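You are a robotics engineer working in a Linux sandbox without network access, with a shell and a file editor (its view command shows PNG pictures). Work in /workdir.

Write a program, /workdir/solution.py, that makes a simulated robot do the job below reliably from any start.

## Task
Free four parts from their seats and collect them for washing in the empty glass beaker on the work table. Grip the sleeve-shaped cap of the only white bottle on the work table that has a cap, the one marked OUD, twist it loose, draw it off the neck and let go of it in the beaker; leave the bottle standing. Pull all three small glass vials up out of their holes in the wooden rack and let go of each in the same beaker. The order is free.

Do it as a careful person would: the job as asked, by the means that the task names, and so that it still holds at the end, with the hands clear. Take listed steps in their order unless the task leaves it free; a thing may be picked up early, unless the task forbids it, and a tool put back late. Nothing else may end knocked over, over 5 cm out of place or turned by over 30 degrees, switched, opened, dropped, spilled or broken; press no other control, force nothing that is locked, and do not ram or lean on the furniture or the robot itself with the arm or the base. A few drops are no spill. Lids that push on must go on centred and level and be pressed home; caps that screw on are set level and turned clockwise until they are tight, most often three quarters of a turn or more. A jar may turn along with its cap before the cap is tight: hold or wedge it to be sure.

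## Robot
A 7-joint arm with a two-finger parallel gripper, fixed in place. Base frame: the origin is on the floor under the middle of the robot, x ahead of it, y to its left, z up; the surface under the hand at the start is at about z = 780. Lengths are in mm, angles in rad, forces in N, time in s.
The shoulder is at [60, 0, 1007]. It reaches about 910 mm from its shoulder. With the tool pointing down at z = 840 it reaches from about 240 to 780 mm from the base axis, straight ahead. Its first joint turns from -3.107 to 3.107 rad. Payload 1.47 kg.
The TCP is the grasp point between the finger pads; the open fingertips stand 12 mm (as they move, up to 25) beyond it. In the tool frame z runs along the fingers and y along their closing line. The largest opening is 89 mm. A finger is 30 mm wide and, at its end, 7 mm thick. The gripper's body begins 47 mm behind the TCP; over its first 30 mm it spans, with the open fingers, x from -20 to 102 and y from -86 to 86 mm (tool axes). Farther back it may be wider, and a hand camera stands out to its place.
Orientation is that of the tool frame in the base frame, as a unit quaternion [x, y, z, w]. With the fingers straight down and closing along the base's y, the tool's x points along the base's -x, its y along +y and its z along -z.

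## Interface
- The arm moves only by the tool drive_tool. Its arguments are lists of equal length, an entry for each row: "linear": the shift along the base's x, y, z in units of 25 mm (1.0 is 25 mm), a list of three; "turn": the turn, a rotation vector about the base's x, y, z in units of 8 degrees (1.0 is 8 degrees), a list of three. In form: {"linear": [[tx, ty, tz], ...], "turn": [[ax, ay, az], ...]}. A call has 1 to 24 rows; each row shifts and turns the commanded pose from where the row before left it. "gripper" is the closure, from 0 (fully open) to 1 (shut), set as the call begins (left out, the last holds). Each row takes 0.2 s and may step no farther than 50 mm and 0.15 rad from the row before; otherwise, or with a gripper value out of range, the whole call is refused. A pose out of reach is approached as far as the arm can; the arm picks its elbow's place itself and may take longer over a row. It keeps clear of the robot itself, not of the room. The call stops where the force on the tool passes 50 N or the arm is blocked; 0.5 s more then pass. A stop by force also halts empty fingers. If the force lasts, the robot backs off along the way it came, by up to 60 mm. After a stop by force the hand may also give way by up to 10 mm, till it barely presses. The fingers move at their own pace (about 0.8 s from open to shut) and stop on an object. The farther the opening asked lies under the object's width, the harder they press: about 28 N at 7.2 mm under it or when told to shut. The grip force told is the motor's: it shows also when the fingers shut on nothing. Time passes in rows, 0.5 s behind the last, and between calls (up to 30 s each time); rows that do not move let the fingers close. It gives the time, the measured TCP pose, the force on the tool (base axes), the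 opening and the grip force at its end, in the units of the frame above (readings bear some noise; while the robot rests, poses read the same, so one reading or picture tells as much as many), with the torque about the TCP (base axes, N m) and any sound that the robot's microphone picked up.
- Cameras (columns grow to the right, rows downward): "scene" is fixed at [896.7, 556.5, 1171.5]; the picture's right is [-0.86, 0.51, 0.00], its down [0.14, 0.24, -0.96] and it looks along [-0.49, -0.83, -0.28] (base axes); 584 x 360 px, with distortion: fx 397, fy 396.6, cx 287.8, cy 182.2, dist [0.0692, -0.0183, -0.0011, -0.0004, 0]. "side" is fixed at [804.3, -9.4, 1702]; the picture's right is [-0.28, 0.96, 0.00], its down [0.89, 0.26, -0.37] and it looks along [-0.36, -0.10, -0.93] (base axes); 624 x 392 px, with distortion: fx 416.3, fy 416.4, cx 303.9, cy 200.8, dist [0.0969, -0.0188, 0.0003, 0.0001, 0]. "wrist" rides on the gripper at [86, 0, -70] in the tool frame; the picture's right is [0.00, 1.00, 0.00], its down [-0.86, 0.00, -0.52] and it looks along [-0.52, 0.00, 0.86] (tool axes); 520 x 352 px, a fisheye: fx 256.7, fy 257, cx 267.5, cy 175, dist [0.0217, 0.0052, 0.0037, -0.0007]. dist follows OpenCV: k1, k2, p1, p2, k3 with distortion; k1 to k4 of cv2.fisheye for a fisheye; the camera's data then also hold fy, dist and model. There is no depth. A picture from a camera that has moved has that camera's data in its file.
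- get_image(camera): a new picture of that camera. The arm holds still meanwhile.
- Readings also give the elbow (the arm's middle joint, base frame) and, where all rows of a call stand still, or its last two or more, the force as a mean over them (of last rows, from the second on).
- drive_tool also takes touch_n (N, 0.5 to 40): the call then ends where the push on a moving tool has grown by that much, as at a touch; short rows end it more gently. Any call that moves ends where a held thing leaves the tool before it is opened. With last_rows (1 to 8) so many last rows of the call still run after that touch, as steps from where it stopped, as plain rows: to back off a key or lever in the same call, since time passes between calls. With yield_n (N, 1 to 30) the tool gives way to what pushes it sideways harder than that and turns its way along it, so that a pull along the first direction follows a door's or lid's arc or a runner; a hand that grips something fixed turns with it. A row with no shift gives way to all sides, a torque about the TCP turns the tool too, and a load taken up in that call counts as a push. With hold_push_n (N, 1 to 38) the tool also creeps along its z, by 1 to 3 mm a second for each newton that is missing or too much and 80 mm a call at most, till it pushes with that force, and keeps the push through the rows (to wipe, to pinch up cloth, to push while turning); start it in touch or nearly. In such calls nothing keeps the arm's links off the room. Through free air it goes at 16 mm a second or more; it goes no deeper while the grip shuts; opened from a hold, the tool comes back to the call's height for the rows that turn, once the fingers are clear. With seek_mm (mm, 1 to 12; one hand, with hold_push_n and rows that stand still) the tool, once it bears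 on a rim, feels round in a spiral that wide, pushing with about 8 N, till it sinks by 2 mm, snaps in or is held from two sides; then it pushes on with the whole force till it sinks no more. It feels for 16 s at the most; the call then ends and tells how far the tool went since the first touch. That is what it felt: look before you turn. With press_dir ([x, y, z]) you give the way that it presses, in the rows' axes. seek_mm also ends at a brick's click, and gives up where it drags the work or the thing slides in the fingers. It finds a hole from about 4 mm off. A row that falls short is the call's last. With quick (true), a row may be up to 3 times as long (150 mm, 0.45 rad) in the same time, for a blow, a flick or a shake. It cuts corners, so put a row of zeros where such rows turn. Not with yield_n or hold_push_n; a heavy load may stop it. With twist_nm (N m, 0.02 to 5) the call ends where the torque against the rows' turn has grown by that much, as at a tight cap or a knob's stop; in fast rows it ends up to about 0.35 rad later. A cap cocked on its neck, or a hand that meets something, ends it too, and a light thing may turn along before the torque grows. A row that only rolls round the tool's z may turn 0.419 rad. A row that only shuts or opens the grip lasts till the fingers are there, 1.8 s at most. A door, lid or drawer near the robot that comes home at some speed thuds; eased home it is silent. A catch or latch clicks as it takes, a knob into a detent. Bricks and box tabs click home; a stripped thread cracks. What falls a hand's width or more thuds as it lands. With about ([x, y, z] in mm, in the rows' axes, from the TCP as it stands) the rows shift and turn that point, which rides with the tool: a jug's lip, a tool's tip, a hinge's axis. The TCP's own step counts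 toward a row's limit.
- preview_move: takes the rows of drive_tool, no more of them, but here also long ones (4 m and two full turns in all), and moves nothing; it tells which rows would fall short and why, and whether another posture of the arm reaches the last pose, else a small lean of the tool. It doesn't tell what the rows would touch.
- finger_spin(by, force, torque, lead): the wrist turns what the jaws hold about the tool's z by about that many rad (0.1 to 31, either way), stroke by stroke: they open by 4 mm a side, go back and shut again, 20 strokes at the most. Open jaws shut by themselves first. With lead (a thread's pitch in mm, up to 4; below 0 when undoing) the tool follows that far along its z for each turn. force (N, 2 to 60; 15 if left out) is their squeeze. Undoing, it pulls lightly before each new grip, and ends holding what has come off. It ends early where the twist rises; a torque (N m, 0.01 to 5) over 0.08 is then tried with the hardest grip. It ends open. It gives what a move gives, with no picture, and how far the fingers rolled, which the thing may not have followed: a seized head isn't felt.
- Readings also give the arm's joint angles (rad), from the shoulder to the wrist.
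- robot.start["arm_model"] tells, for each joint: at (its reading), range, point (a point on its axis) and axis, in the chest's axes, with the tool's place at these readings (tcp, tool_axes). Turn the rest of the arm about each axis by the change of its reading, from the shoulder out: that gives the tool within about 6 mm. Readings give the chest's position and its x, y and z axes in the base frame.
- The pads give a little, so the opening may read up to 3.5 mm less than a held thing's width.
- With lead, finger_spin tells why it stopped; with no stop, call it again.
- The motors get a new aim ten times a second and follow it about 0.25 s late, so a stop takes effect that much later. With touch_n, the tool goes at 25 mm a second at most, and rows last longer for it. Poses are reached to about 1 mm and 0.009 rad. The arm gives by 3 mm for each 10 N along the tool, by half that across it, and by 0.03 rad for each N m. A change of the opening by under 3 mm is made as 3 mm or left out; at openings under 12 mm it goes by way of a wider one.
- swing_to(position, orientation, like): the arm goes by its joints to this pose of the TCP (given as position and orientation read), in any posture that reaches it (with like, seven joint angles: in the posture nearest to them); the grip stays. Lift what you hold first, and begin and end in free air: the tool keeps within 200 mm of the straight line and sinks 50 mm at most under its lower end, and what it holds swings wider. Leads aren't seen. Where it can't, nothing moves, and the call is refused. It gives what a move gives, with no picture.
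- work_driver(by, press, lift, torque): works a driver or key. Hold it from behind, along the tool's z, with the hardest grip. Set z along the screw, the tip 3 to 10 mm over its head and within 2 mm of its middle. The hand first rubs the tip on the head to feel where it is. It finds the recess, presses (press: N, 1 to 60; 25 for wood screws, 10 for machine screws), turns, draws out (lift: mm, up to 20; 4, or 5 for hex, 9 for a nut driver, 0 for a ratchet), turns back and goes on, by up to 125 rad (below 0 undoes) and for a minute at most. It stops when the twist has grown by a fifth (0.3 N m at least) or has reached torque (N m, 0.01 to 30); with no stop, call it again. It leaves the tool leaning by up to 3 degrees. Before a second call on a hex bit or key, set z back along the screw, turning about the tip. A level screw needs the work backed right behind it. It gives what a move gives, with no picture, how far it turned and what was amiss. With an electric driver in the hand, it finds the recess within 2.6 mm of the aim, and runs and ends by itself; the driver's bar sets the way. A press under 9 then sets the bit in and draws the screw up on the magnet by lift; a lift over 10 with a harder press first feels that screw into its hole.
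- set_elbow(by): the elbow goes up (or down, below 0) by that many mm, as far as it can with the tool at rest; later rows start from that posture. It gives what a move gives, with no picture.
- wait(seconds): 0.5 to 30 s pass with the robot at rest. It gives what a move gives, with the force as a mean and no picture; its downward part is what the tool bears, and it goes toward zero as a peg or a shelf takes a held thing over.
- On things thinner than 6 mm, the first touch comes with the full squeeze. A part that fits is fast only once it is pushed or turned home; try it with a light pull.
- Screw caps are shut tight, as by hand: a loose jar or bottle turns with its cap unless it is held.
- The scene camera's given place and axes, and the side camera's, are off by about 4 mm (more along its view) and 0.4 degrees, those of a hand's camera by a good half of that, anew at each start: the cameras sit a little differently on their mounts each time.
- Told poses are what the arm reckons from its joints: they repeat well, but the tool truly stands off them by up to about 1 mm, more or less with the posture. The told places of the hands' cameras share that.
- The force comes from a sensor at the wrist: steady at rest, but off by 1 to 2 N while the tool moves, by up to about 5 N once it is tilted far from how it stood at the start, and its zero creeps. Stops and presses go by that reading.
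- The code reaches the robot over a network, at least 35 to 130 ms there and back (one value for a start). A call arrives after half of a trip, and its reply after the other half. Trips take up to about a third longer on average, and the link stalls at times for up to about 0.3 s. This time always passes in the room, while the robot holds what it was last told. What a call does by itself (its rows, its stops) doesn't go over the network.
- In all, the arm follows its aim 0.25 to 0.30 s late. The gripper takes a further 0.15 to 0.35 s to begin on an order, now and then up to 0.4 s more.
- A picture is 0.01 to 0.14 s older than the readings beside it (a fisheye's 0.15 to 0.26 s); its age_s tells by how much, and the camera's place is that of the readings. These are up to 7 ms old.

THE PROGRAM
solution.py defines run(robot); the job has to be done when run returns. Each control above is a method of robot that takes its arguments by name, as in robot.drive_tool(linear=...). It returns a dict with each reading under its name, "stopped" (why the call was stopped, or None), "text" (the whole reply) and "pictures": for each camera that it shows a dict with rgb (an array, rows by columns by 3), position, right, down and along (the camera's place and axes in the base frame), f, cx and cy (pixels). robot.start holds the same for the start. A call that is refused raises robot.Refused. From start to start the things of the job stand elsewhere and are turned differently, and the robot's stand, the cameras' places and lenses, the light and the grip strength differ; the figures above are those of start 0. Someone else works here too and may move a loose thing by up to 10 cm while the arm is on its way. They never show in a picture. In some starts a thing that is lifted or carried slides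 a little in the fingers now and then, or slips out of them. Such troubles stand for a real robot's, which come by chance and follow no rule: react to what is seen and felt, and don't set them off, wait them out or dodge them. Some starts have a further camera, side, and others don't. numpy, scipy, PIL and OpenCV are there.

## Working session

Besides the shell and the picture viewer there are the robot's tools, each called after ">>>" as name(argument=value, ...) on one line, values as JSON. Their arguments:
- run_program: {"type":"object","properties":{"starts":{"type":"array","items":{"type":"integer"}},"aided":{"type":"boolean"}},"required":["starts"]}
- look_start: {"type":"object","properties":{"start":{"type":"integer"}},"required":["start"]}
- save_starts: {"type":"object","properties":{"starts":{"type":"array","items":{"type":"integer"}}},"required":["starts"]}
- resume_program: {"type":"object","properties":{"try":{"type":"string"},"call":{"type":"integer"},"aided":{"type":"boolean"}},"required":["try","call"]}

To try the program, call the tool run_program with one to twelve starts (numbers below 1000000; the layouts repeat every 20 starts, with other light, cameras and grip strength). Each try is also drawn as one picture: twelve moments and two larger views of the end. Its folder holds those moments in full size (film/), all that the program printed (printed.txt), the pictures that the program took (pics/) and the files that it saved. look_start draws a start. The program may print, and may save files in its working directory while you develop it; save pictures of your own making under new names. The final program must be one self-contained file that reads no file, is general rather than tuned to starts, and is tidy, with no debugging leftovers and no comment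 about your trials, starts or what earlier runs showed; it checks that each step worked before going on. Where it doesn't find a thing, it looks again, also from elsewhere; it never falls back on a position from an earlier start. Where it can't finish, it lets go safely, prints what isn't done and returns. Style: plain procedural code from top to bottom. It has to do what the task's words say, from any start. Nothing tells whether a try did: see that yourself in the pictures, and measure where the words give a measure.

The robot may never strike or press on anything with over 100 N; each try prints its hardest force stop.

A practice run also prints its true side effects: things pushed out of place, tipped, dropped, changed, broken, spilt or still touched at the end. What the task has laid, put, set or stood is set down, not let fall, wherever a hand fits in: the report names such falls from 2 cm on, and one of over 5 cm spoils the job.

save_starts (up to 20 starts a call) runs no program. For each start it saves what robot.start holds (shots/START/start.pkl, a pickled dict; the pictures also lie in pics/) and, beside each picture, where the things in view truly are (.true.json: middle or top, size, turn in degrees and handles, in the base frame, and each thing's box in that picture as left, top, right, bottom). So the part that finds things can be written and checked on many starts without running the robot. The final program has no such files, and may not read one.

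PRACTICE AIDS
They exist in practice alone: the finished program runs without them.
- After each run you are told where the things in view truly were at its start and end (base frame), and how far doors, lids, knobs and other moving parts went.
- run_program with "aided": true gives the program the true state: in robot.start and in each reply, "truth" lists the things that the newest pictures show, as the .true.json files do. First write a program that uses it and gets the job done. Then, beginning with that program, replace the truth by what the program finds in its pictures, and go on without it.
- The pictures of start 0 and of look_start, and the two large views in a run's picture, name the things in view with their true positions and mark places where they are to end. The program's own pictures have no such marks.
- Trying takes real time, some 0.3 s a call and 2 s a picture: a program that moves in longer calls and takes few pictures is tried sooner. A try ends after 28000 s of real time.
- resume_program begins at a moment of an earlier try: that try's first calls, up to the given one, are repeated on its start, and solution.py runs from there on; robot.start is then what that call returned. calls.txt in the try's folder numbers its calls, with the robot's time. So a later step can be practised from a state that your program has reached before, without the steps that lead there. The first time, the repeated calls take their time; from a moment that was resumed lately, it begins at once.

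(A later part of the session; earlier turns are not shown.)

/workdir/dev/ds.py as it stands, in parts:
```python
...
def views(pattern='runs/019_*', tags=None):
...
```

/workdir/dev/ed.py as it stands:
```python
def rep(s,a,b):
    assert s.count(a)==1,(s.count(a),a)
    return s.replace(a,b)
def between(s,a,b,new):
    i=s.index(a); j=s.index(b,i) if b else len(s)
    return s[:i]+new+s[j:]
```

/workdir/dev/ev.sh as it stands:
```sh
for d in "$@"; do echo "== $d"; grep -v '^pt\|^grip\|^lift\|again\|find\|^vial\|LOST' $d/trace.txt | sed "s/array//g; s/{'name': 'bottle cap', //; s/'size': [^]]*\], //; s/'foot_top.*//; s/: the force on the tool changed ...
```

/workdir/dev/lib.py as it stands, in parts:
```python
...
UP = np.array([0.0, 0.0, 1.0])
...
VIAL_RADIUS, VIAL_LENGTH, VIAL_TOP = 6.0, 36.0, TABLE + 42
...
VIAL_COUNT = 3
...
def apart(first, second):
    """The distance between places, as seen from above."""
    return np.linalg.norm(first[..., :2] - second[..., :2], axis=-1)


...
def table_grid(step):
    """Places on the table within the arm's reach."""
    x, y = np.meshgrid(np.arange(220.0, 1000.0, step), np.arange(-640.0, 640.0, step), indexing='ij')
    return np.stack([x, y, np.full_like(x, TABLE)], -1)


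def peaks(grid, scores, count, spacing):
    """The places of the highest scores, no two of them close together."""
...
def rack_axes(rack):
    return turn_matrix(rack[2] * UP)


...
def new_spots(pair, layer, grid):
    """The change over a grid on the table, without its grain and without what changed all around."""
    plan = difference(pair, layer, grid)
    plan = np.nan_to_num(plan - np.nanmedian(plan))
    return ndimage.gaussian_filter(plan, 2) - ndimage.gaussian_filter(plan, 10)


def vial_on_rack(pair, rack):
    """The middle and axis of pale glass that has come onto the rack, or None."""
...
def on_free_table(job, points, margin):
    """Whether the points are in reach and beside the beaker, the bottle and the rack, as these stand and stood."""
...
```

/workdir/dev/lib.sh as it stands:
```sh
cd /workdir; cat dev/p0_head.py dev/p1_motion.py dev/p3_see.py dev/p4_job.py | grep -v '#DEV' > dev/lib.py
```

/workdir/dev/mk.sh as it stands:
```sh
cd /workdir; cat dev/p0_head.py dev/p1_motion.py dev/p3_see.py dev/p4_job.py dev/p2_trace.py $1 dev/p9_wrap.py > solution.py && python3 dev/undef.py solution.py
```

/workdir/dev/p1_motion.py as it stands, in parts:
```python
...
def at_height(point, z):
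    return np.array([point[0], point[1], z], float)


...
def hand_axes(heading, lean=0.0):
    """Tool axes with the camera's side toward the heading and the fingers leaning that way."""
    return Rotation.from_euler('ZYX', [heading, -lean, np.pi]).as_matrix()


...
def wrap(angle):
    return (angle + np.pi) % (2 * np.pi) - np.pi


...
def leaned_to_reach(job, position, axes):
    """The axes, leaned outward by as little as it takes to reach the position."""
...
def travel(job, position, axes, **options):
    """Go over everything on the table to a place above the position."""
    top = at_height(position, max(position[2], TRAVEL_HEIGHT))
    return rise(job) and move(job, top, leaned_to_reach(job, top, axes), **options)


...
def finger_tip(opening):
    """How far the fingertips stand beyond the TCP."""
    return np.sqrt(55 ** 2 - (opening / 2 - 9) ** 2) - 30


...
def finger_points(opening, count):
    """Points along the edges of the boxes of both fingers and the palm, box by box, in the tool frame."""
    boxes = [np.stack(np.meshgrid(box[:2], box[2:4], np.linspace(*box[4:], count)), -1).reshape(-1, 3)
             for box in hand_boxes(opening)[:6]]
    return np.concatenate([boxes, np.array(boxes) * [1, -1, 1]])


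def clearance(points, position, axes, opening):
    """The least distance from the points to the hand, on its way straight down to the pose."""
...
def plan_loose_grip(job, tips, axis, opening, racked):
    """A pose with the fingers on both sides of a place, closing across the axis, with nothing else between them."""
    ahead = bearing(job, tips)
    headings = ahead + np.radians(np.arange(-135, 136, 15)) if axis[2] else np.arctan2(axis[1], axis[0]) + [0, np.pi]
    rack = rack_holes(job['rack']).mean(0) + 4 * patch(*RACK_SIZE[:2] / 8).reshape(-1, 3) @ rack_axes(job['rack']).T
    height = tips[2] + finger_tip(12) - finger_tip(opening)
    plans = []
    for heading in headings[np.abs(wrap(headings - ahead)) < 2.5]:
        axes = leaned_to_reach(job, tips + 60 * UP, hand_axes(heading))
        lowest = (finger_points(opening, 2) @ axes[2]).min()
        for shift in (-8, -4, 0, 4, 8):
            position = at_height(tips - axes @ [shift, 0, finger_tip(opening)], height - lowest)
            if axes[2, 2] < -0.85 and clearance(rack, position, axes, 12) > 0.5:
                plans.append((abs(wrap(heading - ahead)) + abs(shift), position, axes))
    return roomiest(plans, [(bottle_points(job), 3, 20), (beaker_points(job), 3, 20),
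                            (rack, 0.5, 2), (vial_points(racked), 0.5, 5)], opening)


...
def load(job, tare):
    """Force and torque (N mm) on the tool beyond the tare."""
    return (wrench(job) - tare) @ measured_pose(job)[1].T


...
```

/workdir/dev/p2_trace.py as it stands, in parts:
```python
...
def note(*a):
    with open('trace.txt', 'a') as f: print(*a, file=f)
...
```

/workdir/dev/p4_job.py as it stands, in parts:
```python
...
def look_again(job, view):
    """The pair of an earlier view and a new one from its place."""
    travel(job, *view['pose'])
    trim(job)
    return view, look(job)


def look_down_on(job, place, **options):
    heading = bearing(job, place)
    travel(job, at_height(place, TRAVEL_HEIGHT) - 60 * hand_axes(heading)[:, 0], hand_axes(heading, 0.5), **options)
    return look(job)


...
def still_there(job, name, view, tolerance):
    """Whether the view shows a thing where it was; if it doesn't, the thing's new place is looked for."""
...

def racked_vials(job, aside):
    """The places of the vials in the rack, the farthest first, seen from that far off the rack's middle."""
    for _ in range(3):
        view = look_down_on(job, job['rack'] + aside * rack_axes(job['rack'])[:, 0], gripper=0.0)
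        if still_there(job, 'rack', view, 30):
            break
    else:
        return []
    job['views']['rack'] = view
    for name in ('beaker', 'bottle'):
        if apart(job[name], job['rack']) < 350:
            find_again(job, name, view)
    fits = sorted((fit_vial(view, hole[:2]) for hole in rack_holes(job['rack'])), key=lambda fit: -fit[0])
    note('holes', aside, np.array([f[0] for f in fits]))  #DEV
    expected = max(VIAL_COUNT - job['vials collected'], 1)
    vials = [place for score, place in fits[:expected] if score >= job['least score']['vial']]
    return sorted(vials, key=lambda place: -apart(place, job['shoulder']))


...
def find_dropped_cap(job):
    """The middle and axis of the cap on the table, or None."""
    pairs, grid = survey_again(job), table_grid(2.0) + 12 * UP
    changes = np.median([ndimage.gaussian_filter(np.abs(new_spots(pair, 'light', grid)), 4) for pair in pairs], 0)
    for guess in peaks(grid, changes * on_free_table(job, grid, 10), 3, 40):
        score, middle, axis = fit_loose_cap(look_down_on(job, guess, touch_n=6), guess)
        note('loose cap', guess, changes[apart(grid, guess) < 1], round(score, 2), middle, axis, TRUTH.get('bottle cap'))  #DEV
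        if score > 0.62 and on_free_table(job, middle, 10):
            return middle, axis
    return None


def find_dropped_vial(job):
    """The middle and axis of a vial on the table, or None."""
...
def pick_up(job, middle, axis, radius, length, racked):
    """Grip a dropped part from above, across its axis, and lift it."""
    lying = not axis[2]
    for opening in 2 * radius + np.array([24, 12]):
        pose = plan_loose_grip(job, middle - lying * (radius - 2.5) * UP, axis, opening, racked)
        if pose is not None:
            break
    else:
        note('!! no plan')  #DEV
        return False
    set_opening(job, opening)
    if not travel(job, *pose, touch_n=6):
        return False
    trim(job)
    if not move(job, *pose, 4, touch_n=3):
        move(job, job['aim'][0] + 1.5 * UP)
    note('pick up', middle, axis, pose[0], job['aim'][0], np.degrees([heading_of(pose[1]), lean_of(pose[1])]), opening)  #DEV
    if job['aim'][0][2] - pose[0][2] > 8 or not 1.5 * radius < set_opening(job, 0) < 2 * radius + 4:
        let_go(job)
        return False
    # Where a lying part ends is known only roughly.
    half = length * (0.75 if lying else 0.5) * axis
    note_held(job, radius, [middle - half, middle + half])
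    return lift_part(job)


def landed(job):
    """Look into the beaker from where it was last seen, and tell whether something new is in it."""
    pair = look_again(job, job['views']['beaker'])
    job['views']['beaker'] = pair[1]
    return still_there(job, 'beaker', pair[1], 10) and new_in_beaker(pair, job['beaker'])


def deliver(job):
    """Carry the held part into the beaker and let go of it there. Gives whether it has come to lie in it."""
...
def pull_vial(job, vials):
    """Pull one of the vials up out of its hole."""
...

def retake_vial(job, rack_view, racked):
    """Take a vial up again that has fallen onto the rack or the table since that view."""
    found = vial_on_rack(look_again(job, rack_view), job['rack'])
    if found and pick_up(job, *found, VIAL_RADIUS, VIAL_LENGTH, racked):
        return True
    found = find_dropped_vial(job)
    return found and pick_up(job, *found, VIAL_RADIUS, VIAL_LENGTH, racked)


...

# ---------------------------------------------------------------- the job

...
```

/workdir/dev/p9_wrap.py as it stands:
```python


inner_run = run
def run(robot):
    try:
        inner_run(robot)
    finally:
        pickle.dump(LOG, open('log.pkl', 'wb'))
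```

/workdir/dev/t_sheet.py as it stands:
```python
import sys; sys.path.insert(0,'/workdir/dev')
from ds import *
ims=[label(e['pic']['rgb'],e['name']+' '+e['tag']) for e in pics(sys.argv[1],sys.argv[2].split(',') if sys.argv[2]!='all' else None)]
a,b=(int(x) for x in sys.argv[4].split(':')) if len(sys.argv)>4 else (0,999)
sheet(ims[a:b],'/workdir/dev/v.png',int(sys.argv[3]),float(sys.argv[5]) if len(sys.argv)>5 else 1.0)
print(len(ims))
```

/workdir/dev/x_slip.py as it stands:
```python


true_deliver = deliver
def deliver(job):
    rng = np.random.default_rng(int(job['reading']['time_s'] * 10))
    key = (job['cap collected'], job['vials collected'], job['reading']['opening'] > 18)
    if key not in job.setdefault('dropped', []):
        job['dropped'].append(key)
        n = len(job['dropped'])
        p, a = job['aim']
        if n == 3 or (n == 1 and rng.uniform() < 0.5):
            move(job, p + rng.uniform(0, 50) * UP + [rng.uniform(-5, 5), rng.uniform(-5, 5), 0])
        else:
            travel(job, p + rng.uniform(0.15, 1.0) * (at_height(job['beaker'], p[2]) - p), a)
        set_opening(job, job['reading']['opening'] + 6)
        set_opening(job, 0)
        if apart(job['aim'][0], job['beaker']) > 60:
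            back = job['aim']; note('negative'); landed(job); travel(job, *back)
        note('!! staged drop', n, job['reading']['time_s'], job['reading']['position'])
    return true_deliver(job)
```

```bash
cd /workdir; echo negatives; grep -h -A3 '^negative' runs/025_*/trace.txt | grep landed | awk '{printf "%s ",$2}'; echo; echo positives;  grep -h -A3 '^shut' runs/025_*/trace.txt | grep '^landed\|^shut' | awk '{printf "%s ",$2}'; echo; sh dev/ev.sh runs/025_start56 runs/025_start71 | grep -v 'thud\|^neg\|^shut' | cut -c1-150; sh dev/ev.sh runs/025_start68 | grep -v 'thud\|^neg\|^shut' | cut -c1-150 | head -14
```

```text
negatives
0.024 0.01 0.026 0.032 0.027 0.017 0.004 0.016 0.017 0.006 0.02 0.06 0.057 0.01 0.013 0.016 0.089 0.006 0.011 
positives
11.6 0.085 0.0 0.094 0.0 0.1 11.2 0.093 0.0 0.078 11.2 0.05 0.0 0.1 0.0 0.096 12.0 0.087 0.0 0.1 12.1 0.075 0.0 0.098 11.6 0.089 0.0 0.094 0.0 0.093 0.0 0.094 0.0 0.059 
== runs/025_start56
!! staged drop 1 131.1 [648.3, -258.9, 1010.3]
landed 0.1
holes 0 [0.81 0.78 0.67 0.39 0.31 0.31]
landed 0.024
!! staged drop 2 172.4 [660, -131.4, 1009.2]
holes -35 [0.7 0.59 0.34 0.32 0.31 0.23]
glass 0
loose vial [(0.065, ([ 647, -128, 798.]), ([0, 0, 1.])), (0.065, ([ 647, -129, 798.]), ([0, 0, 1.]))]
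pick up [ 647 -128 798.] [0 0 1.] [ 647 -128 822.92] [ 647 -128 822.92] [17.7 0 ] 36
release 0 True 35.9 [663.7, -269.8, 863.1] 11.2 [-144.59 0 ] [6.46 4.67]
landed 0.085
holes -35 [0.69 0.59 0.33 0.32 0.3 0.19]
landed 0.01
!! staged drop 3 309.8 [641.4, 48.1, 1011.6]
holes 35 [0.87 0.62 0.33 0.32 0.31 0.31]
release 0 True 35.9 [653.6, -277.6, 863] 12 [35.54 0 ] [-12.77 -9.12]
landed 0.094
holes 35 [0.45 0.34 0.33 0.31 0.31 0.3 ]
glass 5
loose vial [(0.007, ([761 , 349.5, 798 ]), ([0, 0, 1.])), (0.005, ([655.5, 381.5, 786 ]), ([0, 1, 0.]))]
holes 0 [0.33 0.33 0.33 0.32 0.3 0.26]
glass 5
loose vial [(0.004, ([ 797, -234, 786.]), ([-0.71, 0.71, 0 ])), (0.004, ([ 631 , -211.5, 798 ]), ([0, 0, 1.]))]
holes -35 [0.33 0.32 0.32 0.31 0.28 0.26]
glass 2
loose vial [(0.011, ([718, 26, 786.]), ([1, 0, 0.])), (0.007, ([716 , 418.5, 786 ]), ([0.97, 0.26, 0 ]))]
holes 35 [0.41 0.32 0.31 0.3 0.3 0.29]
== runs/025_start71
landed 0.006
!! staged drop 1 134.1 [608, -68, 1008.6]
loose cap [694 438 792.] [0.04] 0.42 [716 462 794.] [1 0 0.] 'centre': [601, -70, 980], 'yaw': -153, 'tilt': 0, 
loose cap [ 832 -158 792.] [0.03] 0.49 [ 850 -171 794.] [1 0 0.] 'centre': [601, -70, 980], 'yaw': -153, 'tilt': 0, 
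loose cap [552 438 792.] [0.03] 0.46 [529 460 794.] [0.26 0.97 0 ] 'centre': [601, -70, 980], 'yaw': -153, 'tilt': 0, 
loose cap [744 118 792.] [0.03] 0.59 [761 129 794.] [0 0 1.] 'centre': [601, -70, 980], 'yaw': -153, 'tilt': 0, 
loose cap [ 412 -362 792.] [0.03] 0.64 [ 407 -341 794.] [1 0 0.] 'centre': [601, -70, 980], 'yaw': -153, 'tilt': 0, 
pick up [ 407 -341 794.] [1 0 0.] [ 407 -341 807.42] [ 407 -341 807.42] [0 0.] 52
loose cap [ 826 -164 792.] [0.03] 0.48 [ 850 -172 794.] [1 0 0.] 'centre': [601, -70, 980], 'yaw': -153, 'tilt': 0, 
loose cap [492 204 792.] [0.02] 0.35 [509 186 794.] [0 0 1.] 'centre': [601, -70, 980], 'yaw': -153, 'tilt': 0, 
loose cap [422 334 792.] [0.02] 0.28 [408 349 794.] [0.26 0.97 0 ] 'centre': [601, -70, 980], 'yaw': -153, 'tilt': 0, 
holes 0 [0.82 0.82 0.78 0.38 0.34 0.3 ]
!! staged drop 2 449.9 [659.1, -146.9, 1010.8]
landed 0.008
holes -35 [0.84 0.65 0.31 0.31 0.31 0.15]
glass 0
loose vial [(0.097, ([ 650 , -145.5, 798 ]), ([0, 0, 1.])), (0.095, ([ 651 , -145.5, 798 ]), ([0, 0, 1.]))]
!! no plan
holes 35 [0.89 0.88 0.33 0.32 0.3 0.3 ]
glass 2
loose vial [(0.098, ([ 649 , -144.5, 798 ]), ([0, 0, 1.])), (0.016, ([795.5, 150 , 786 ]), ([1, 0, 0.]))]
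!! no plan
holes 0 [0.87 0.82 0.34 0.33 0.32 0.3 ]
glass 0
loose vial [(0.098, ([ 650 , -145.5, 798 ]), ([0, 0, 1.])), (0.096, ([ 651 , -145.5, 798 ]), ([0, 0, 1.]))]
!! no plan
holes -35 [0.79 0.67 0.32 0.31 0.29 0.19]
release 0 True 35.9 [658.7, -188.7, 863.3] 12 [-137.74 0 ] [11.3 11.49]
landed 0.059
holes -35 [0.87 0.35 0.31 0.31 0.27 0.18]
glass 0
loose vial [(0.088, ([ 650, -144, 798.]), ([0, 0, 1.])), (0.011, ([797, 151, 786.]), ([1, 0, 0.]))]
!! no plan
holes 35 [0.9 0.36 0.33 0.31 0.31 0.27]
glass 14
loose vial [(0.087, ([ 650.5, -144.5, 798 ]), ([0, 0, 1.])), (0.013, ([789.5, 144.5, 786 ]), ([-0.71, 0.71, 0 ]))]
!! no plan
holes 0 [0.81 0.41 0.32 0.32 0.31 0.31]
glass 5
loose vial [(0.086, ([ 650 , -145.5, 798 ]), ([0, 0, 1.])), (0.01, ([797, 148, 786.]), ([1, 0, 0.]))]
!! no plan
holes -35 [0.87 0.34 0.33 0.31 0.29 0.21]
landed 0.011
!! staged drop 3 715 [635.4, 149.2, 1009.5]
holes 35 [0.31 0.31 0.3 0.3 0.3 0.29]
glass 2
loose vial [(0.09, ([ 650, -144, 798.]), ([0, 0, 1.])), (0.088, ([553, 142, 786.]), ([0.71, 0.71, 0 ]))]
!! no plan
holes 0 [0.36 0.34 0.32 0.32 0.32 0.31]
glass 3
loose vial [(0.086, ([552.5, 142 , 786 ]), ([0.71, 0.71, 0 ])), (0.086, ([552.5, 141.5, 786 ]), ([0.71, 0.71, 0 ]))]
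!! no plan
holes -35 [0.34 0.34 0.33 0.3 0.28 0.21]
glass 3
loose vial [(0.087, ([553 , 142.5, 786 ]), ([0.71, 0.71, 0 ])), (0.086, ([553, 142, 786.]), ([0.71, 0.71, 0 ]))]
!! no plan
holes 35 [0.35 0.34 0.33 0.31 0.31 0.3 ]
== runs/025_start68
landed 0.01
!! staged drop 1 138.3 [487.2, -337.6, 1010.6]
loose cap [ 520 -350 792.] [0.12] 0.59 [ 513 -368 794.] [0.97 0.26 0 ] 'centre': [514, -366, 793], 'yaw': -175, 'tilt': 90, 
loose cap [ 824 -200 792.] [0.04] 0.59 [ 808 -204 794.] [0.26 0.97 0 ] 'centre': [514, -366, 793], 'yaw': -175, 'tilt': 90, 
loose cap [ 784 -264 792.] [0.03] 0.48 [ 783 -252 794.] [0.5 0.87 0 ] 'centre': [514, -366, 793], 'yaw': -175, 'tilt': 90, 
loose cap [ 520 -350 792.] [0.13] 0.58 [ 515 -367 794.] [1 0 0.] 'centre': [514, -366, 793], 'yaw': -175, 'tilt': 90, 
loose cap [ 830 -176 792.] [0.03] 0.62 [ 807 -168 794.] [1 0 0.] 'centre': [514, -366, 793], 'yaw': -175, 'tilt': 90, 
loose cap [ 800 -266 792.] [0.03] 0.42 [ 784 -259 794.] [1 0 0.] 'centre': [514, -366, 793], 'yaw': -175, 'tilt': 90, 
loose cap [ 520 -348 792.] [0.11] 0.56 [ 513 -369 794.] [0.97 0.26 0 ] 'centre': [514, -366, 793], 'yaw': -175, 'tilt': 90, 
loose cap [ 826 -174 792.] [0.05] 0.58 [ 847 -161 794.] [1 0 0.] 'centre': [514, -366, 793], 'yaw': -175, 'tilt': 90, 
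loose cap [ 820 -214 792.] [0.04] 0.54 [ 804 -190 794.] [0 0 1.] 'centre': [514, -366, 793], 'yaw': -175, 'tilt': 90, 
holes 0 [0.69 0.57 0.54 0.33 0.31 0.26]
landed 0.013
```

```bash
cd /workdir; for d in runs/025_start{58,59,63,68}; do echo $d; grep -h '^release\|^shut' $d/trace.txt | paste - - | cut -c1-140; done; cat > dev/t_stray.py <<'EOF'
import sys; sys.path.insert(0,'/workdir/dev')
from ds import *
from lib import *
import itertools
for run,g in itertools.groupby(views('runs/022_*',['survey','resurvey']),lambda x:x[0]['run']):
    g=list(g); first=[v for e,v in g[:3]]; R=[x for x in g if x[0]['tag']=='resurvey'][:3]
    e=R[2][0]; job=dict(e['belief'],shoulder=np.array([60,0,0.])); job['first places']=job; pairs=list(zip(first,[v for _,v in R]))
    grid=table_grid(2.0)+12*UP
    m=np.median([ndimage.gaussian_filter(abs(new_spots(p,'light',grid)),4) for p in pairs],0)*on_free_table(job,grid,10)
    t=e['known']['bottle cap']['c']
    print(run,'cap',[(round(float(m[apart(grid,p)<1][0]),3),round(float(apart(p,t)),1)) for p in peaks(grid,m,3,40)])
EOF
python3 dev/t_stray.py; grep -h 'loose cap' runs/025_start{58,59,63}/trace.txt | cut -c1-80; python3 dev/t_sheet.py 'runs/025_start6[38]' look_again.landed.deliver 3 0:30 0.8
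```

```text
runs/025_start58
release 0 True 13.2 [691.5, -8.8, 885.5] 27.6 [-120.78    0.  ] [ 0.27 -0.62]	shut 0.0
release 0 True 35.9 [687.1, -15.2, 862.6] 11.2 [59.28  0.  ] [-4.1  -7.31]	shut 11.2
release 0 True 35.9 [695.9, -1.1, 863.4] 11.2 [59.28 -0.  ] [4.04 7.35]	shut 0.0
release 0 True 35.9 [686.9, -5.5, 863.1] 11.5 [-30.74   0.  ] [-13.29   8.2 ]	shut 11.2
runs/025_start59
release 0 True 13.2 [482.4, -84.9, 886.3] 26.4 [-130.9   -0. ] [4.66 6.49]	shut 0.0
release 0 True 35.9 [480.1, -86.4, 863.0] 11.1 [48.61 -0.  ] [-1.57 -2.41]	shut 0.0
release 0 True 35.9 [477.4, -90.0, 863.2] 12.0 [49.06  0.  ] [-4.66 -6.31]	shut 12.0
runs/025_start63
release 0 True 13.2 [615.2, -275.4, 886.9] 26.4 [-146.4    0. ] [-0.56 -1.17]	shut 0.0
release 0 True 35.9 [622.3, -270.4, 863.4] 12.1 [33.57  0.  ] [6.4  4.66]	shut 12.1
release 0 True 35.9 [608.6, -279.6, 863.0] 11.2 [33.63  0.  ] [-7.05 -4.58]	shut 0.0
release 0 True 35.9 [614.3, -265.8, 862.9] 11.6 [93.56  0.  ] [-0.41  7.99]	shut 11.6
runs/025_start68
release 0 True 35.9 [372.7, -310.6, 862.9] 11.6 [-164.86   -0.  ] [2.49 0.59]	shut 0.0
release 0 True 35.9 [367.3, -311.2, 863.4] 11.2 [29.91  0.  ] [-1.56 -2.24]	shut 0.0
release 0 True 35.9 [365.5, -303.8, 862.6] 11.2 [-44.86  -0.  ] [-5.87  6.42]	shut 0.0
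022_start20 cap [(0.299, 4.5), (0.034, 44.7), (0.03, 39.4)]
022_start23 cap [(0.301, 6.7), (0.049, 371.3), (0.036, 456.2)]
022_start31 cap [(0.097, 4.1), (0.089, 271.5), (0.068, 256.7)]
022_start33 cap [(0.108, 19.4), (0.04, 349.6), (0.039, 305.2)]
022_start37 cap [(0.13, 1.4), (0.048, 40.2), (0.028, 67.8)]
022_start39 cap [(0.026, 154.3), (0.025, 243.1), (0.023, 364.5)]
loose cap [ 332. -186.  792.] [0.29] 0.77 [ 333. -179.  794.] [0. 0. 1.] {'name'
loose cap [ 630. -170.  792.] [0.14] 0.9 [ 633. -186.  794.] [0. 0. 1.] {'name':
loose cap [534. -90. 792.] [0.12] 0.95 [535. -89. 794.] [0. 0. 1.] {'name': 'bot
loose cap [532. -90. 792.] [0.11] 0.97 [532. -90. 794.] [0. 0. 1.] {'name': 'bot
15
```

```bash
cd /workdir; sh dev/ev.sh runs/025_start63 | head -9 | cut -c1-170; python3 - <<'EOF'
import pickle
L=pickle.load(open('/workdir/runs/025_start63/log.pkl','rb'))
for e in L:
    if e['kind']=='move' and e['by'][1]=='set_opening' and 'retake_cap' in e['by']: r=e['r']; print(e['by'][1:3],r['time_s'],r['position'],r['opening'],r['finger_force'],r['stopped'])
EOF
```

```text
== runs/025_start63
 ## ['set_opening', 'deliver', 'collect_cap'] 128 [544.3, -86, 1009.8] 30.4 ['heard: thud']
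negative
landed 0.006
!! staged drop 1 135.6 [544, -86.3, 1009.9]
loose cap [534 -90 792.] [0.12] 0.95 [535 -89 794.] [0 0 1.] 'centre': [535, -88, 793], 'yaw': 160, 'tilt': 0, 
pick up [535 -89 794.] [0 0 1.] [535 -89 818.92] [535 -89 818.92] [-10.62 0 ] 52
 ## ['move', 'rise', 'travel'] 195.8 [535.4, -88.9, 1009.6] 0 ['heard: thud', 'stopped in row 9: the held thing left the tool; the commanded pose is now the measured one'
loose cap [532 -90 792.] [0.11] 0.97 [532 -90 794.] [0 0 1.] 'centre': [532, -88, 793], 'yaw': 138, 'tilt': 0, 
['set_opening', 'pick_up'] 175.6 [475.3, -78.4, 1009.2] 52.0 0.0 None
['set_opening', 'pick_up'] 191.3 [535.8, -88.5, 818.3] 27.2 28.0 None
['set_opening', 'pick_up'] 234.6 [472.0, -78.4, 1009.5] 51.7 0.1 None
['set_opening', 'pick_up'] 250.5 [530.7, -90.3, 817.5] 26.4 27.5 None
```

```bash
cd /workdir/dev; python3 - <<'EOF'
from ed import *
s=open('p1_motion.py').read()
s=rep(s,'''        axes = leaned_to_reach(job, tips + 60 * UP, hand_axes(heading))
        lowest = (finger_points(opening, 2) @ axes[2]).min()
        for shift in (-8, -4, 0, 4, 8):
            position = at_height(tips - axes @ [shift, 0, finger_tip(opening)], height - lowest)
            if axes[2, 2] < -0.85 and clearance(rack, position, axes, 12) > 0.5:
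                plans.append((abs(wrap(heading - ahead)) + abs(shift), position, axes))
''','''        for lean in (0.0, 0.3, -0.3):
            axes = leaned_to_reach(job, tips + 60 * UP, hand_axes(heading, lean))
            lowest = (finger_points(opening, 2) @ axes[2]).min()
            for shift in (-8, -4, 0, 4, 8):
                position = at_height(tips - axes @ [shift, 0, finger_tip(opening)], height - lowest)
                if axes[2, 2] < -0.85 and clearance(rack, position, axes, 12) > 0.5:
                    plans.append((abs(wrap(heading - ahead)) + 20 * abs(lean) + abs(shift), position, axes))
''')
open('p1_motion.py','w').write(s)

s=open('p4_job.py').read()
s=between(s,'def racked_vials',"    for name in ('beaker', 'bottle'):\n        if apart(job[name], job['rack'])",'''def racked_vials(job, aside):
    """The places of the vials in the rack, the farthest first, or None if the rack isn't where it was."""
    before = job['rack']
    view = look_down_on(job, before + aside * rack_axes(before)[:, 0], gripper=0.0)
    if not still_there(job, 'rack', view, 4):
        job['views'].pop('rack', None)
        return None
    job['views'].setdefault('rack', view)
''')
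s=rep(s,'''    for guess in peaks(grid, changes * on_free_table(job, grid, 10), 3, 40):
''','''    for guess in peaks(grid, changes * on_free_table(job, grid, 10), 3, 40):
        if changes[apart(grid, guess) < 1].max() < 0.06:
            break
''')
s=rep(s,"if score > 0.62 and","if score > 0.52 and")
s=rep(s,'''    lying = not axis[2]
''','')
s=rep(s,"middle - lying * (radius - 2.5) * UP","middle - 0.55 * radius * UP")
s=rep(s,"(0.75 if lying else 0.5)","(0.5 if axis[2] else 0.75)")
s=between(s,'def retake_vial','# ---------------------------------------------------------------- the job','''def retake_vial(job, racked):
    """Take a vial up again that has fallen onto the rack or the table."""
    found = vial_on_rack(look_again(job, job['views']['rack']), job['rack'])
    if found and pick_up(job, *found, VIAL_RADIUS, VIAL_LENGTH, racked):
        return True
    found = find_dropped_vial(job)
    return found and pick_up(job, *found, VIAL_RADIUS, VIAL_LENGTH, racked)


def collect_vials(job):
    """Bring the vials into the beaker till the rack is empty, counting after each that none is astray."""
    searches, setbacks = 2, 0
    while setbacks < 15 and not job['missing'] & {'beaker', 'rack'}:
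        vials = racked_vials(job, aside=(0, -35, 35)[setbacks % 3])
        if vials is None:
            taken = False
        elif job['vials collected'] + len(vials) < VIAL_COUNT and searches:
            searches -= 1
            taken = retake_vial(job, vials)
        elif vials:
            searches = 3
            taken = pull_vial(job, vials[::-1] if setbacks % 4 > 1 else vials)
        else:
            return
        if taken and deliver(job):
            job['vials collected'] += 1
        else:
            setbacks += 1


''')
open('p4_job.py','w').write(s)
s=open('x_slip.py').read()
s=rep(s,"        if apart(job['aim'][0], job['beaker']) > 60:\n            back = job['aim']; note('negative'); landed(job); travel(job, *back)\n","")
open('x_slip.py','w').write(s)
EOF
cd ..; sh dev/lib.sh; python3 dev/undef.py dev/lib.py; sh dev/mk.sh dev/x_slip.py; time python3 dev/t_plan.py | grep '^(' ; grep -h 'again rack' runs/02[0-5]*/trace.txt | awk '{for(i=1;i<=NF;i++) if($i=="d") print $(i+1)}' | sort -n | tail -12 | tr '\n' ' '
```

```text
unused []
lines 1127 long []
unused ['traceback']
lines 1222 long [1151, 1183, 1188, 1193]
(760, 55, 802.5) (array([762.4,  58.2, 827.4]), array([53.1,  0. ]))
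(710, 0, 782.5) None
(710, 20, 798) (array([710. ,  19.5, 826.3]), array([-88.2,  17.2]))
(610, 105, 802.5) (array([612.4, 108.2, 827.4]), array([53.1,  0. ]))
(560, 50, 782.5) None
(560, 70, 798) (array([557.3,  63.4, 826.3]), array([68. , 17.2]))
(660, 105, 802.5) (array([662.4, 108.2, 827.4]), array([53.1,  0. ]))
(610, 50, 782.5) None
(610, 70, 798) (array([607.2,  63.4, 826.3]), array([67.3, 17.2]))
2.8 2.8 2.8 2.8 3.1 3.2 3.4 3.5 5.1 10.9 12.8 13.1 
real	0m1.914s
user	0m1.675s
sys	0m0.425s
```

```bash
cd /workdir; sed -i "s/still_there(job, 'rack', view, 4)/still_there(job, 'rack', view, 6)/" dev/p4_job.py; sh dev/mk.sh dev/x_slip.py
```

```text
unused ['traceback']
lines 1222 long [1151, 1183, 1188, 1193]
```

>>> run_program(starts=[56,71,62,65,67,70], aided=true)

```text
start 56: the program ran to its end; ended at 641 s after 344 calls; force stops 0; side effects: bottle oud/cap tipped; picture: runs/026_start56/film.png
truly, at the start (base frame, mm): perfume stock bottle middle [576.0, -152.0, 853.0], turned -58.0 degrees; beaker top [658.0, -274.0, 784.0], turned 15.0 degrees; glass vial middle [575.0, 50.0, 804.0], turned 90.0 degrees; glass vial middle [653.0, 50.0, 804.0], turned 90.0 degrees; glass vial middle [627.0, 50.0, 804.0], turned 90.0 degrees; bottle cap middle [576.0, -152.0, 922.0], turned -58.0 degrees; lab beaker middle [656.0, -275.0, 827.0], turned 15.0 degrees
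truly, at the end (base frame, mm): perfume stock bottle middle [574.0, -152.0, 853.0], turned -57.0 degrees; beaker top [658.0, -274.0, 784.0], turned 15.0 degrees; glass vial middle [668.0, -280.0, 790.0], turned 89.0 degrees; glass vial middle [674.0, -278.0, 819.0], turned -94.0 degrees; glass vial middle [643.0, -286.0, 790.0], turned 36.0 degrees; vial rack middle [640.0, 49.0, 790.0], turned 0.0 degrees; lab beaker middle [656.0, -275.0, 827.0], turned 15.0 degrees; bottle cap middle [658.0, -260.0, 797.0], turned 156.0 degrees; cleaning cloth middle [904.0, 65.0, 784.0], its own corners [[851.0, 141.0, 785.0], [823.0, 24.0, 783.0], [956.0, -10.0, 784.0], [983.0, 104.0, 786.0]], 98% lying open
The cap and the vials are in the beaker.

start 71: the program ran to its end; ended at 544 s after 294 calls; force stops 0; side effects: bottle oud/cap tipped; picture: runs/026_start71/film.png
truly, at the start (base frame, mm): perfume stock bottle middle [513.0, 164.0, 853.0], turned 166.0 degrees; beaker top [653.0, -192.0, 784.0], turned 150.0 degrees; glass vial middle [625.0, 150.0, 804.0], turned 90.0 degrees; glass vial middle [703.0, 150.0, 804.0], turned 90.0 degrees; glass vial middle [677.0, 150.0, 804.0], turned 90.0 degrees; bottle cap middle [513.0, 164.0, 922.0], turned 166.0 degrees; lab beaker middle [654.0, -193.0, 827.0], turned 150.0 degrees; vial rack middle [690.0, 150.0, 790.0], turned 0.0 degrees
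truly, at the end (base frame, mm): perfume stock bottle middle [513.0, 164.0, 853.0], turned 167.0 degrees; beaker top [654.0, -192.0, 784.0], turned 151.0 degrees; glass vial middle [669.0, -200.0, 820.0], turned 76.0 degrees; glass vial middle [645.0, -215.0, 802.0], turned -132.0 degrees; glass vial middle [645.0, -186.0, 815.0], turned 131.0 degrees; vial rack middle [690.0, 150.0, 790.0], turned 0.0 degrees; lab beaker middle [655.0, -193.0, 827.0], turned 151.0 degrees; bottle cap middle [647.0, -184.0, 797.0], turned 36.0 degrees; cleaning cloth middle [954.0, 165.0, 784.0], its own corners [[901.0, 241.0, 785.0], [873.0, 124.0, 783.0], [1006.0, 90.0, 784.0], [1033.0, 204.0, 786.0]], 98% lying open; vial stopper middle [945.0, -64.0, 785.0], turned -127.0 degrees; vial stopper middle [944.0, -71.0, 794.0], turned -130.0 degrees; vial stopper middle [950.0, -62.0, 788.0], turned -173.0 degrees; vial stopper middle [963.0, -62.0, 788.0], turned -118.0 degrees; vial stopper middle [944.0, -66.0, 789.0], turned -145.0 degrees; vial stopper middle [955.0, -54.0, 794.0], turned -103.0 degrees; vial stopper middle [978.0, -39.0, 785.0], turned -65.0 degrees
The cap and the vials are in the beaker.

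start 62: the program ran to its end; ended at 1029 s after 537 calls; force stops 0; side effects: bottle oud/cap tipped; picture: runs/026_start62/film.png
truly, at the start (base frame, mm): perfume stock bottle middle [856.0, -49.0, 853.0], turned 179.0 degrees; beaker top [532.0, -112.0, 784.0], turned 138.0 degrees; glass vial middle [703.0, 150.0, 804.0], turned 90.0 degrees
truly, at the end (base frame, mm): perfume stock bottle middle [854.0, -49.0, 853.0], turned -178.0 degrees; beaker top [532.0, -112.0, 784.0], turned 138.0 degrees; glass vial middle [686.0, 162.0, 806.0], turned 170.0 degrees; vial rack middle [690.0, 149.0, 790.0], turned 0.0 degrees; cleaning cloth middle [954.0, 165.0, 784.0], its own corners [[901.0, 241.0, 785.0], [873.0, 124.0, 783.0], [1006.0, 90.0, 784.0], [1033.0, 204.0, 786.0]], 98% lying open; lab beaker middle [533.0, -113.0, 827.0], turned 138.0 degrees; bottle cap middle [544.0, -106.0, 797.0], turned 25.0 degrees; vial stopper middle [945.0, -64.0, 785.0], turned -127.0 degrees; vial stopper middle [944.0, -71.0, 794.0], turned -130.0 degrees; vial stopper middle [950.0, -62.0, 788.0], turned -173.0 degrees; vial stopper middle [963.0, -62.0, 788.0], turned -118.0 degrees; vial stopper middle [944.0, -66.0, 789.0], turned -145.0 degrees; vial stopper middle [975.0, -52.0, 797.0], turned 11.0 degrees; vial stopper middle [978.0, -39.0, 785.0], turned -65.0 degrees; vial stopper middle [955.0, -54.0, 794.0], turned -103.0 degrees; vial stopper middle [952.0, -70.0, 791.0], turned -58.0 degrees
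Not done: only 2 of the 3 vials were seen to land in the beaker.

start 65: the program ran to its end; ended at 589 s after 344 calls; force stops 0; side effects: bottle oud/cap tipped; bottle oud/cap on the floor; picture: runs/026_start65/film.png
truly, at the start (base frame, mm): perfume stock bottle middle [716.0, 281.0, 853.0], turned 72.0 degrees; beaker top [514.0, -123.0, 784.0], turned 84.0 degrees; glass vial middle [625.0, 200.0, 804.0], turned 90.0 degrees; glass vial middle [703.0, 200.0, 804.0], turned 90.0 degrees; glass vial middle [677.0, 200.0, 804.0], turned 90.0 degrees; lab beaker middle [514.0, -125.0, 827.0], turned 84.0 degrees
truly, at the end (base frame, mm): perfume stock bottle middle [717.0, 282.0, 853.0], turned 73.0 degrees; beaker top [514.0, -123.0, 784.0], turned 84.0 degrees; vial rack middle [690.0, 200.0, 790.0], turned 0.0 degrees; lab beaker middle [514.0, -125.0, 827.0], turned 84.0 degrees; cleaning cloth middle [954.0, 215.0, 784.0], its own corners [[901.0, 291.0, 785.0], [873.0, 174.0, 783.0], [1006.0, 140.0, 784.0], [1033.0, 254.0, 786.0]], 98% lying open; vial stopper middle [945.0, -14.0, 785.0], turned -127.0 degrees; vial stopper middle [944.0, -21.0, 794.0], turned -130.0 degrees; vial stopper middle [950.0, -12.0, 788.0], turned -173.0 degrees; vial stopper middle [963.0, -12.0, 788.0], turned -118.0 degrees; vial stopper middle [944.0, -16.0, 789.0], turned -145.0 degrees; vial stopper middle [955.0, -4.0, 794.0], turned -103.0 degrees; vial stopper middle [978.0, 11.0, 785.0], turned -65.0 degrees; vial stopper middle [975.0, -2.0, 797.0], turned 11.0 degrees; vial stopper middle [945.0, -25.0, 788.0], turned -4.0 degrees; vial stopper middle [952.0, -20.0, 791.0], turned -58.0 degrees; vial stopper middle [965.0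, -39.0, 798.0], turned -152.0 degrees
Not done: the cap wasn't seen to land in the beaker.

start 67: the program ran to its end; ended at 468 s after 248 calls; force stops 0; side effects: bottle oud/cap tipped; picture: runs/026_start67/film.png
truly, at the start (base frame, mm): perfume stock bottle middle [446.0, -71.0, 853.0], turned -13.0 degrees; beaker top [443.0, -332.0, 784.0], turned -153.0 degrees; glass vial middle [525.0, 100.0, 804.0], turned 90.0 degrees; glass vial middle [603.0, 100.0, 804.0], turned 90.0 degrees; glass vial middle [577.0, 100.0, 804.0], turned 90.0 degrees; lab beaker middle [445.0, -331.0, 827.0], turned -153.0 degrees; bottle cap middle [446.0, -71.0, 922.0], turned -13.0 degrees
truly, at the end (base frame, mm): perfume stock bottle middle [446.0, -71.0, 853.0], turned -12.0 degrees; beaker top [443.0, -332.0, 784.0], turned -153.0 degrees; glass vial middle [461.0, -200.0, 798.0], turned 89.0 degrees; vial rack middle [590.0, 100.0, 790.0], turned 0.0 degrees; cleaning cloth middle [854.0, 115.0, 784.0], its own corners [[801.0, 191.0, 785.0], [773.0, 74.0, 783.0], [906.0, 40.0, 784.0], [933.0, 154.0, 786.0]], 98% lying open; vial stopper middle [845.0, -114.0, 785.0], turned -127.0 degrees; vial stopper middle [844.0, -121.0, 794.0], turned -130.0 degrees; vial stopper middle [850.0, -112.0, 788.0], turned -173.0 degrees; vial stopper middle [863.0, -112.0, 788.0], turned -118.0 degrees; vial stopper middle [844.0, -116.0, 789.0], turned -145.0 degrees; vial stopper middle [874.0, -102.0, 797.0], turned 11.0 degrees; vial stopper middle [878.0, -89.0, 785.0], turned -65.0 degrees; vial stopper middle [855.0, -104.0, 794.0], turned -103.0 degrees; vial stopper middle [852.0, -120.0, 791.0], turned -58.0 degrees; vial stopper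 middle [845.0, -125.0, 788.0], turned -4.0 degrees; vial stopper middle [858.0, -114.0, 786.0], turned -67.0 degrees
The cap and the vials are in the beaker.

start 70: the program ran to its end; ended at 594 s after 370 calls; force stops 0; side effects: bottle oud/cap tipped; picture: runs/026_start70/film.png
truly, at the start (base frame, mm): perfume stock bottle middle [744.0, -102.0, 853.0], turned 116.0 degrees; beaker top [629.0, -133.0, 784.0], turned 104.0 degrees; glass vial middle [575.0, 100.0, 804.0], turned 90.0 degrees; glass vial middle [653.0, 100.0, 804.0], turned 90.0 degrees; glass vial middle [627.0, 100.0, 804.0], turned 90.0 degrees
truly, at the end (base frame, mm): perfume stock bottle middle [743.0, -102.0, 853.0], turned 117.0 degrees; beaker top [629.0, -133.0, 784.0], turned 104.0 degrees; glass vial middle [576.0, 111.0, 806.0], turned 180.0 degrees; glass vial middle [611.0, -81.0, 786.0], turned 141.0 degrees; glass vial middle [617.0, -153.0, 802.0], turned 131.0 degrees; vial rack middle [640.0, 100.0, 790.0], turned 0.0 degrees; lab beaker middle [629.0, -135.0, 827.0], turned 104.0 degrees; bottle cap middle [623.0, -125.0, 797.0], turned -38.0 degrees; cleaning cloth middle [904.0, 115.0, 784.0], its own corners [[851.0, 191.0, 785.0], [823.0, 74.0, 783.0], [956.0, 40.0, 784.0], [983.0, 154.0, 786.0]], 98% lying open; vial stopper middle [895.0, -114.0, 785.0], turned -127.0 degrees; vial stopper middle [894.0, -120.0, 794.0], turned -130.0 degrees; vial stopper middle [900.0, -112.0, 788.0], turned -173.0 degrees; vial stopper middle [913.0, -112.0, 788.0], turned -118.0 degrees; vial stopper middle [894.0, -116.0, 789.0], turned -145.0 degrees; vial stopper middle [925.0, -102.0, 797.0], turned 11.0 degrees; vial stopper middle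 [928.0, -88.0, 785.0], turned -65.0 degrees
Not done: only 1 of the 3 vials were seen to land in the beaker.
```

```bash
cd /workdir; sh dev/ev.sh runs/026_start67 | cut -c1-150;  sh dev/ev.sh runs/026_start70 | grep -v 'thud\|^neg\|^shut' | cut -c1-130 | head -44; sh dev/ev.sh runs/026_start62 | grep '^glass\|staged\|^pick\|no plan\|##' | grep -v thud | cut -c1-110 | tr '\n' ';'
```

```text
== runs/026_start67
 ## ['set_opening', 'deliver', 'collect_cap'] 123 [453.8, -67.1, 1009.8] 30 ['heard: thud']
!! staged drop 1 124.8 [453.8, -67.1, 1009.8]
loose cap [498 58 792.] [0.27] 0.91 [494 62 794.] [0 0 1.] 'centre': [493, 60, 793], 'yaw': -48, 'tilt': 180, 
pick up [494 62 794.] [0 0 1.] [494 62 811.22] [494 62 811.22] [23.12 0 ] 52
release 0 True 13.2 [443.7, -331.3, 886.1] 25.5 [-160.74 0 ] [0.31 0.17]
shut 0
landed 0.1
holes 0 [0.83 0.83 0.76 0.41 0.32 0.31]
 ## ['set_opening', 'deliver', 'collect_vials'] 239.8 [458.9, -292.7, 1010.1] 17.9 ['heard: thud']
!! staged drop 2 241.4 [458.9, -292.7, 1010.1]
landed 0.083
holes 0 [0.88 0.84 0.38 0.34 0.33 0.3 ]
!! staged drop 3 280 [589.2, 104.5, 880]
holes -35 [0.85 0.33 0.32 0.28 0.27 0.19]
glass 134
pick up [581.51 106.24 818 ] [0 0 1.] [581.51 106.24 839.62] [581.51 106.24 839.62] [11.5 0 ] 36
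release 0 True 35.9 [450.9, -329.3, 863.1] 11.5 [19.15 0 ] [7.66 3.55]
shut 0
landed 0.098
holes -35 [0.84 0.34 0.32 0.32 0.31 0.17]
 ## ['set_opening', 'deliver', 'collect_vials'] 368.4 [470.4, -200.6, 1009.8] 17.9 ['heard: thud']
!! staged drop 4 370.2 [470.4, -200.6, 1009.8]
holes 35 [0.39 0.33 0.33 0.33 0.33 0.32]
glass 7
loose vial [(0.133, ([ 471.5, -264.5, 786 ]), ([0.71, 0.71, 0 ])), (0.133, ([ 471, -266, 786.]), ([0.71, 0.71, 0 ]))]
pick up [ 471.5 -264.5 786 ] [0.71 0.71 0 ] [ 479.27 -256.73 810.97] [ 479.27 -256.73 810.97] [ 45 -17.19] 36
release 0 True 35.9 [439.2, -333.4, 862.8] 12 [19.27 -0 ] [-8.05 -2.62]
shut 0
landed 0.063
holes 35 [0.35 0.34 0.31 0.3 0.3 0.29]
== runs/026_start70
!! staged drop 1 144.7 [755.7, -104.5, 991.9]
loose cap [ 724 -272 792.] [0.12] 0.87 [ 724 -273 794.] [0.5 0.87 0 ] 'centre': [723, -275, 793], 'yaw': -32, 'tilt': 90, 
pick up [ 724 -273 794.] [0.5 0.87 0 ] [ 722.76 -272.49 813.26] [ 722.76 -272.49 813.26] [59.99 0.46] 52
release 0 True 13.2 [629, -133.9, 886.3] 25.6 [-132.98 0 ] [-0.4 -0.62]
landed 0.1
holes 0 [0.87 0.84 0.69 0.37 0.33 0.33]
!! staged drop 2 277.8 [638.9, -68.5, 1010.9]
holes -35 [0.78 0.65 0.32 0.32 0.31 0.23]
glass 5
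loose vial [(0.125, ([613.5, -78 , 786 ]), ([0.71, 0.71, 0 ])), (0.124, ([614, -78, 786.]), ([0.71, 0.71, 0 ]))]
!! no plan
holes 35 [0.84 0.82 0.36 0.33 0.32 0.31]
glass 3
loose vial [(0.125, ([613.5, -78 , 786 ]), ([0.71, 0.71, 0 ])), (0.123, ([612.5, -78 , 786 ]), ([0.71, 0.71, 0 ]))]
!! no plan
holes 0 [0.84 0.82 0.4 0.33 0.33 0.31]
glass 9
loose vial [(0.124, ([613.5, -78 , 786 ]), ([0.71, 0.71, 0 ])), (0.123, ([612.5, -78 , 786 ]), ([0.71, 0.71, 0 ]))]
!! no plan
holes -35 [0.78 0.64 0.37 0.33 0.32 0.18]
release 0 True 35.9 [625.1, -137.5, 863.4] 12 [47.16 0 ] [-10.82 -12.15]
landed 0.093
holes -35 [0.8 0.33 0.32 0.31 0.3 0.22]
glass 1
loose vial [(0.125, ([613 , -78.5, 786 ]), ([0.71, 0.71, 0 ])), (0.124, ([613 , -77.5, 786 ]), ([0.71, 0.71, 0 ]))]
!! no plan
holes 35 [0.87 0.35 0.33 0.32 0.31 0.31]
glass 4
loose vial [(0.124, ([613.5, -78 , 786 ]), ([0.71, 0.71, 0 ])), (0.124, ([612.5, -78 , 786 ]), ([0.71, 0.71, 0 ]))]
!! no plan
holes 0 [0.85 0.42 0.34 0.33 0.31 0.31]
glass 2
loose vial [(0.124, ([613.5, -78 , 786 ]), ([0.71, 0.71, 0 ])), (0.124, ([612.5, -78 , 786 ]), ([0.71, 0.71, 0 ]))]
!! no plan
holes -35 [0.81 0.35 0.35 0.31 0.3 0.18]
!! staged drop 3 509 [583.5, 95.6, 868.3]
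holes 35 [0.37 0.33 0.32 0.31 0.3 0.3 ]
glass 24
loose vial [(0.126, ([613.5, -78 , 786 ]), ([0.71, 0.71, 0 ])), (0.124, ([612.5, -78 , 786 ]), ([0.71, 0.71, 0 ]))]
!! no plan
holes 0 [0.36 0.33 0.32 0.31 0.3 0.3 ]
glass 29
loose vial [(0.125, ([613.5, -78 , 786 ]), ([0.71, 0.71, 0 ])), (0.124, ([614, -78, 786.]), ([0.71, 0.71, 0 ]))]
!! staged drop 1 180 [752.5, -67.1, 1010.7];pick up [ 769 -324 794.] [0 0 1.] [ 762.43 -320.99 814.88] [ 762.43 -320.99 814.88] [-24.57 18.91] 52;!! staged drop 2 313.5 [605.6, -6.4, 1011.1];glass 2;pick up [535.5 71 786 ] [-0.87 0.5 0 ] [535.5 71 807.62] [535.5 71 807.62] [-30 0.] 36;!! staged drop 3 428.4 [685.2, 146.9, 862.9];glass 275;pick up [593.79 171.31 806 ] [-0.36 0.93 0 ] [593.79 171.31 827.62] [593.79 171.31 827.62] [-68.83 0 ] 36;glass 389;pick up [595.18 172.16 806 ] [-0.16 0.99 0 ] [595.18 172.16 827.62] [595.18 172.16 827.62] [99.34 0 ] 36;glass 434;pick up [594.87 169.21 806 ] [-0.23 0.97 0 ] [593.96 173.11 827.62] [593.96 173.11 827.62] [103.19 0 ] 36;glass 274;pick up [595.04 178.65 806 ] [-0.6 0.8 0 ] [595.04 178.65 827.62] [595.04 178.65 827.62] [-53.15 0 ] 36;glass 517;pick up [595.26 164.85 806 ] [-0.23 0.97 0 ] [595.26 164.85 827.62] [595.26 164.85 827.62] [103.24 0 ] 36;glass 562;pick up [595.07 167.68 806 ] [-0.13 0.99 0 ] [595.07 167.68 827.62] [595.07 167.68 827.62] [97.62 -0 ] 36;glass 450;pick up [596.14 170.86 806 ] [-0.22 0.98 0 ] [596.14 170.86 827.62] [596.14 170.86 827.62] [102.77 0 ] 36;glass 408;pick up [593.43 166.82 806 ] [-0.19 0.98 0 ] [593.43 166.82 827.62] [593.43 166.82 827.62] [100.73 0 ] 36;glass 592;pick up [601.58 171.57 806 ] [-0.17 0.99 0 ] [601.58 171.57 827.62] [601.58 171.57 827.62] [99.76 0 ] 36;
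```

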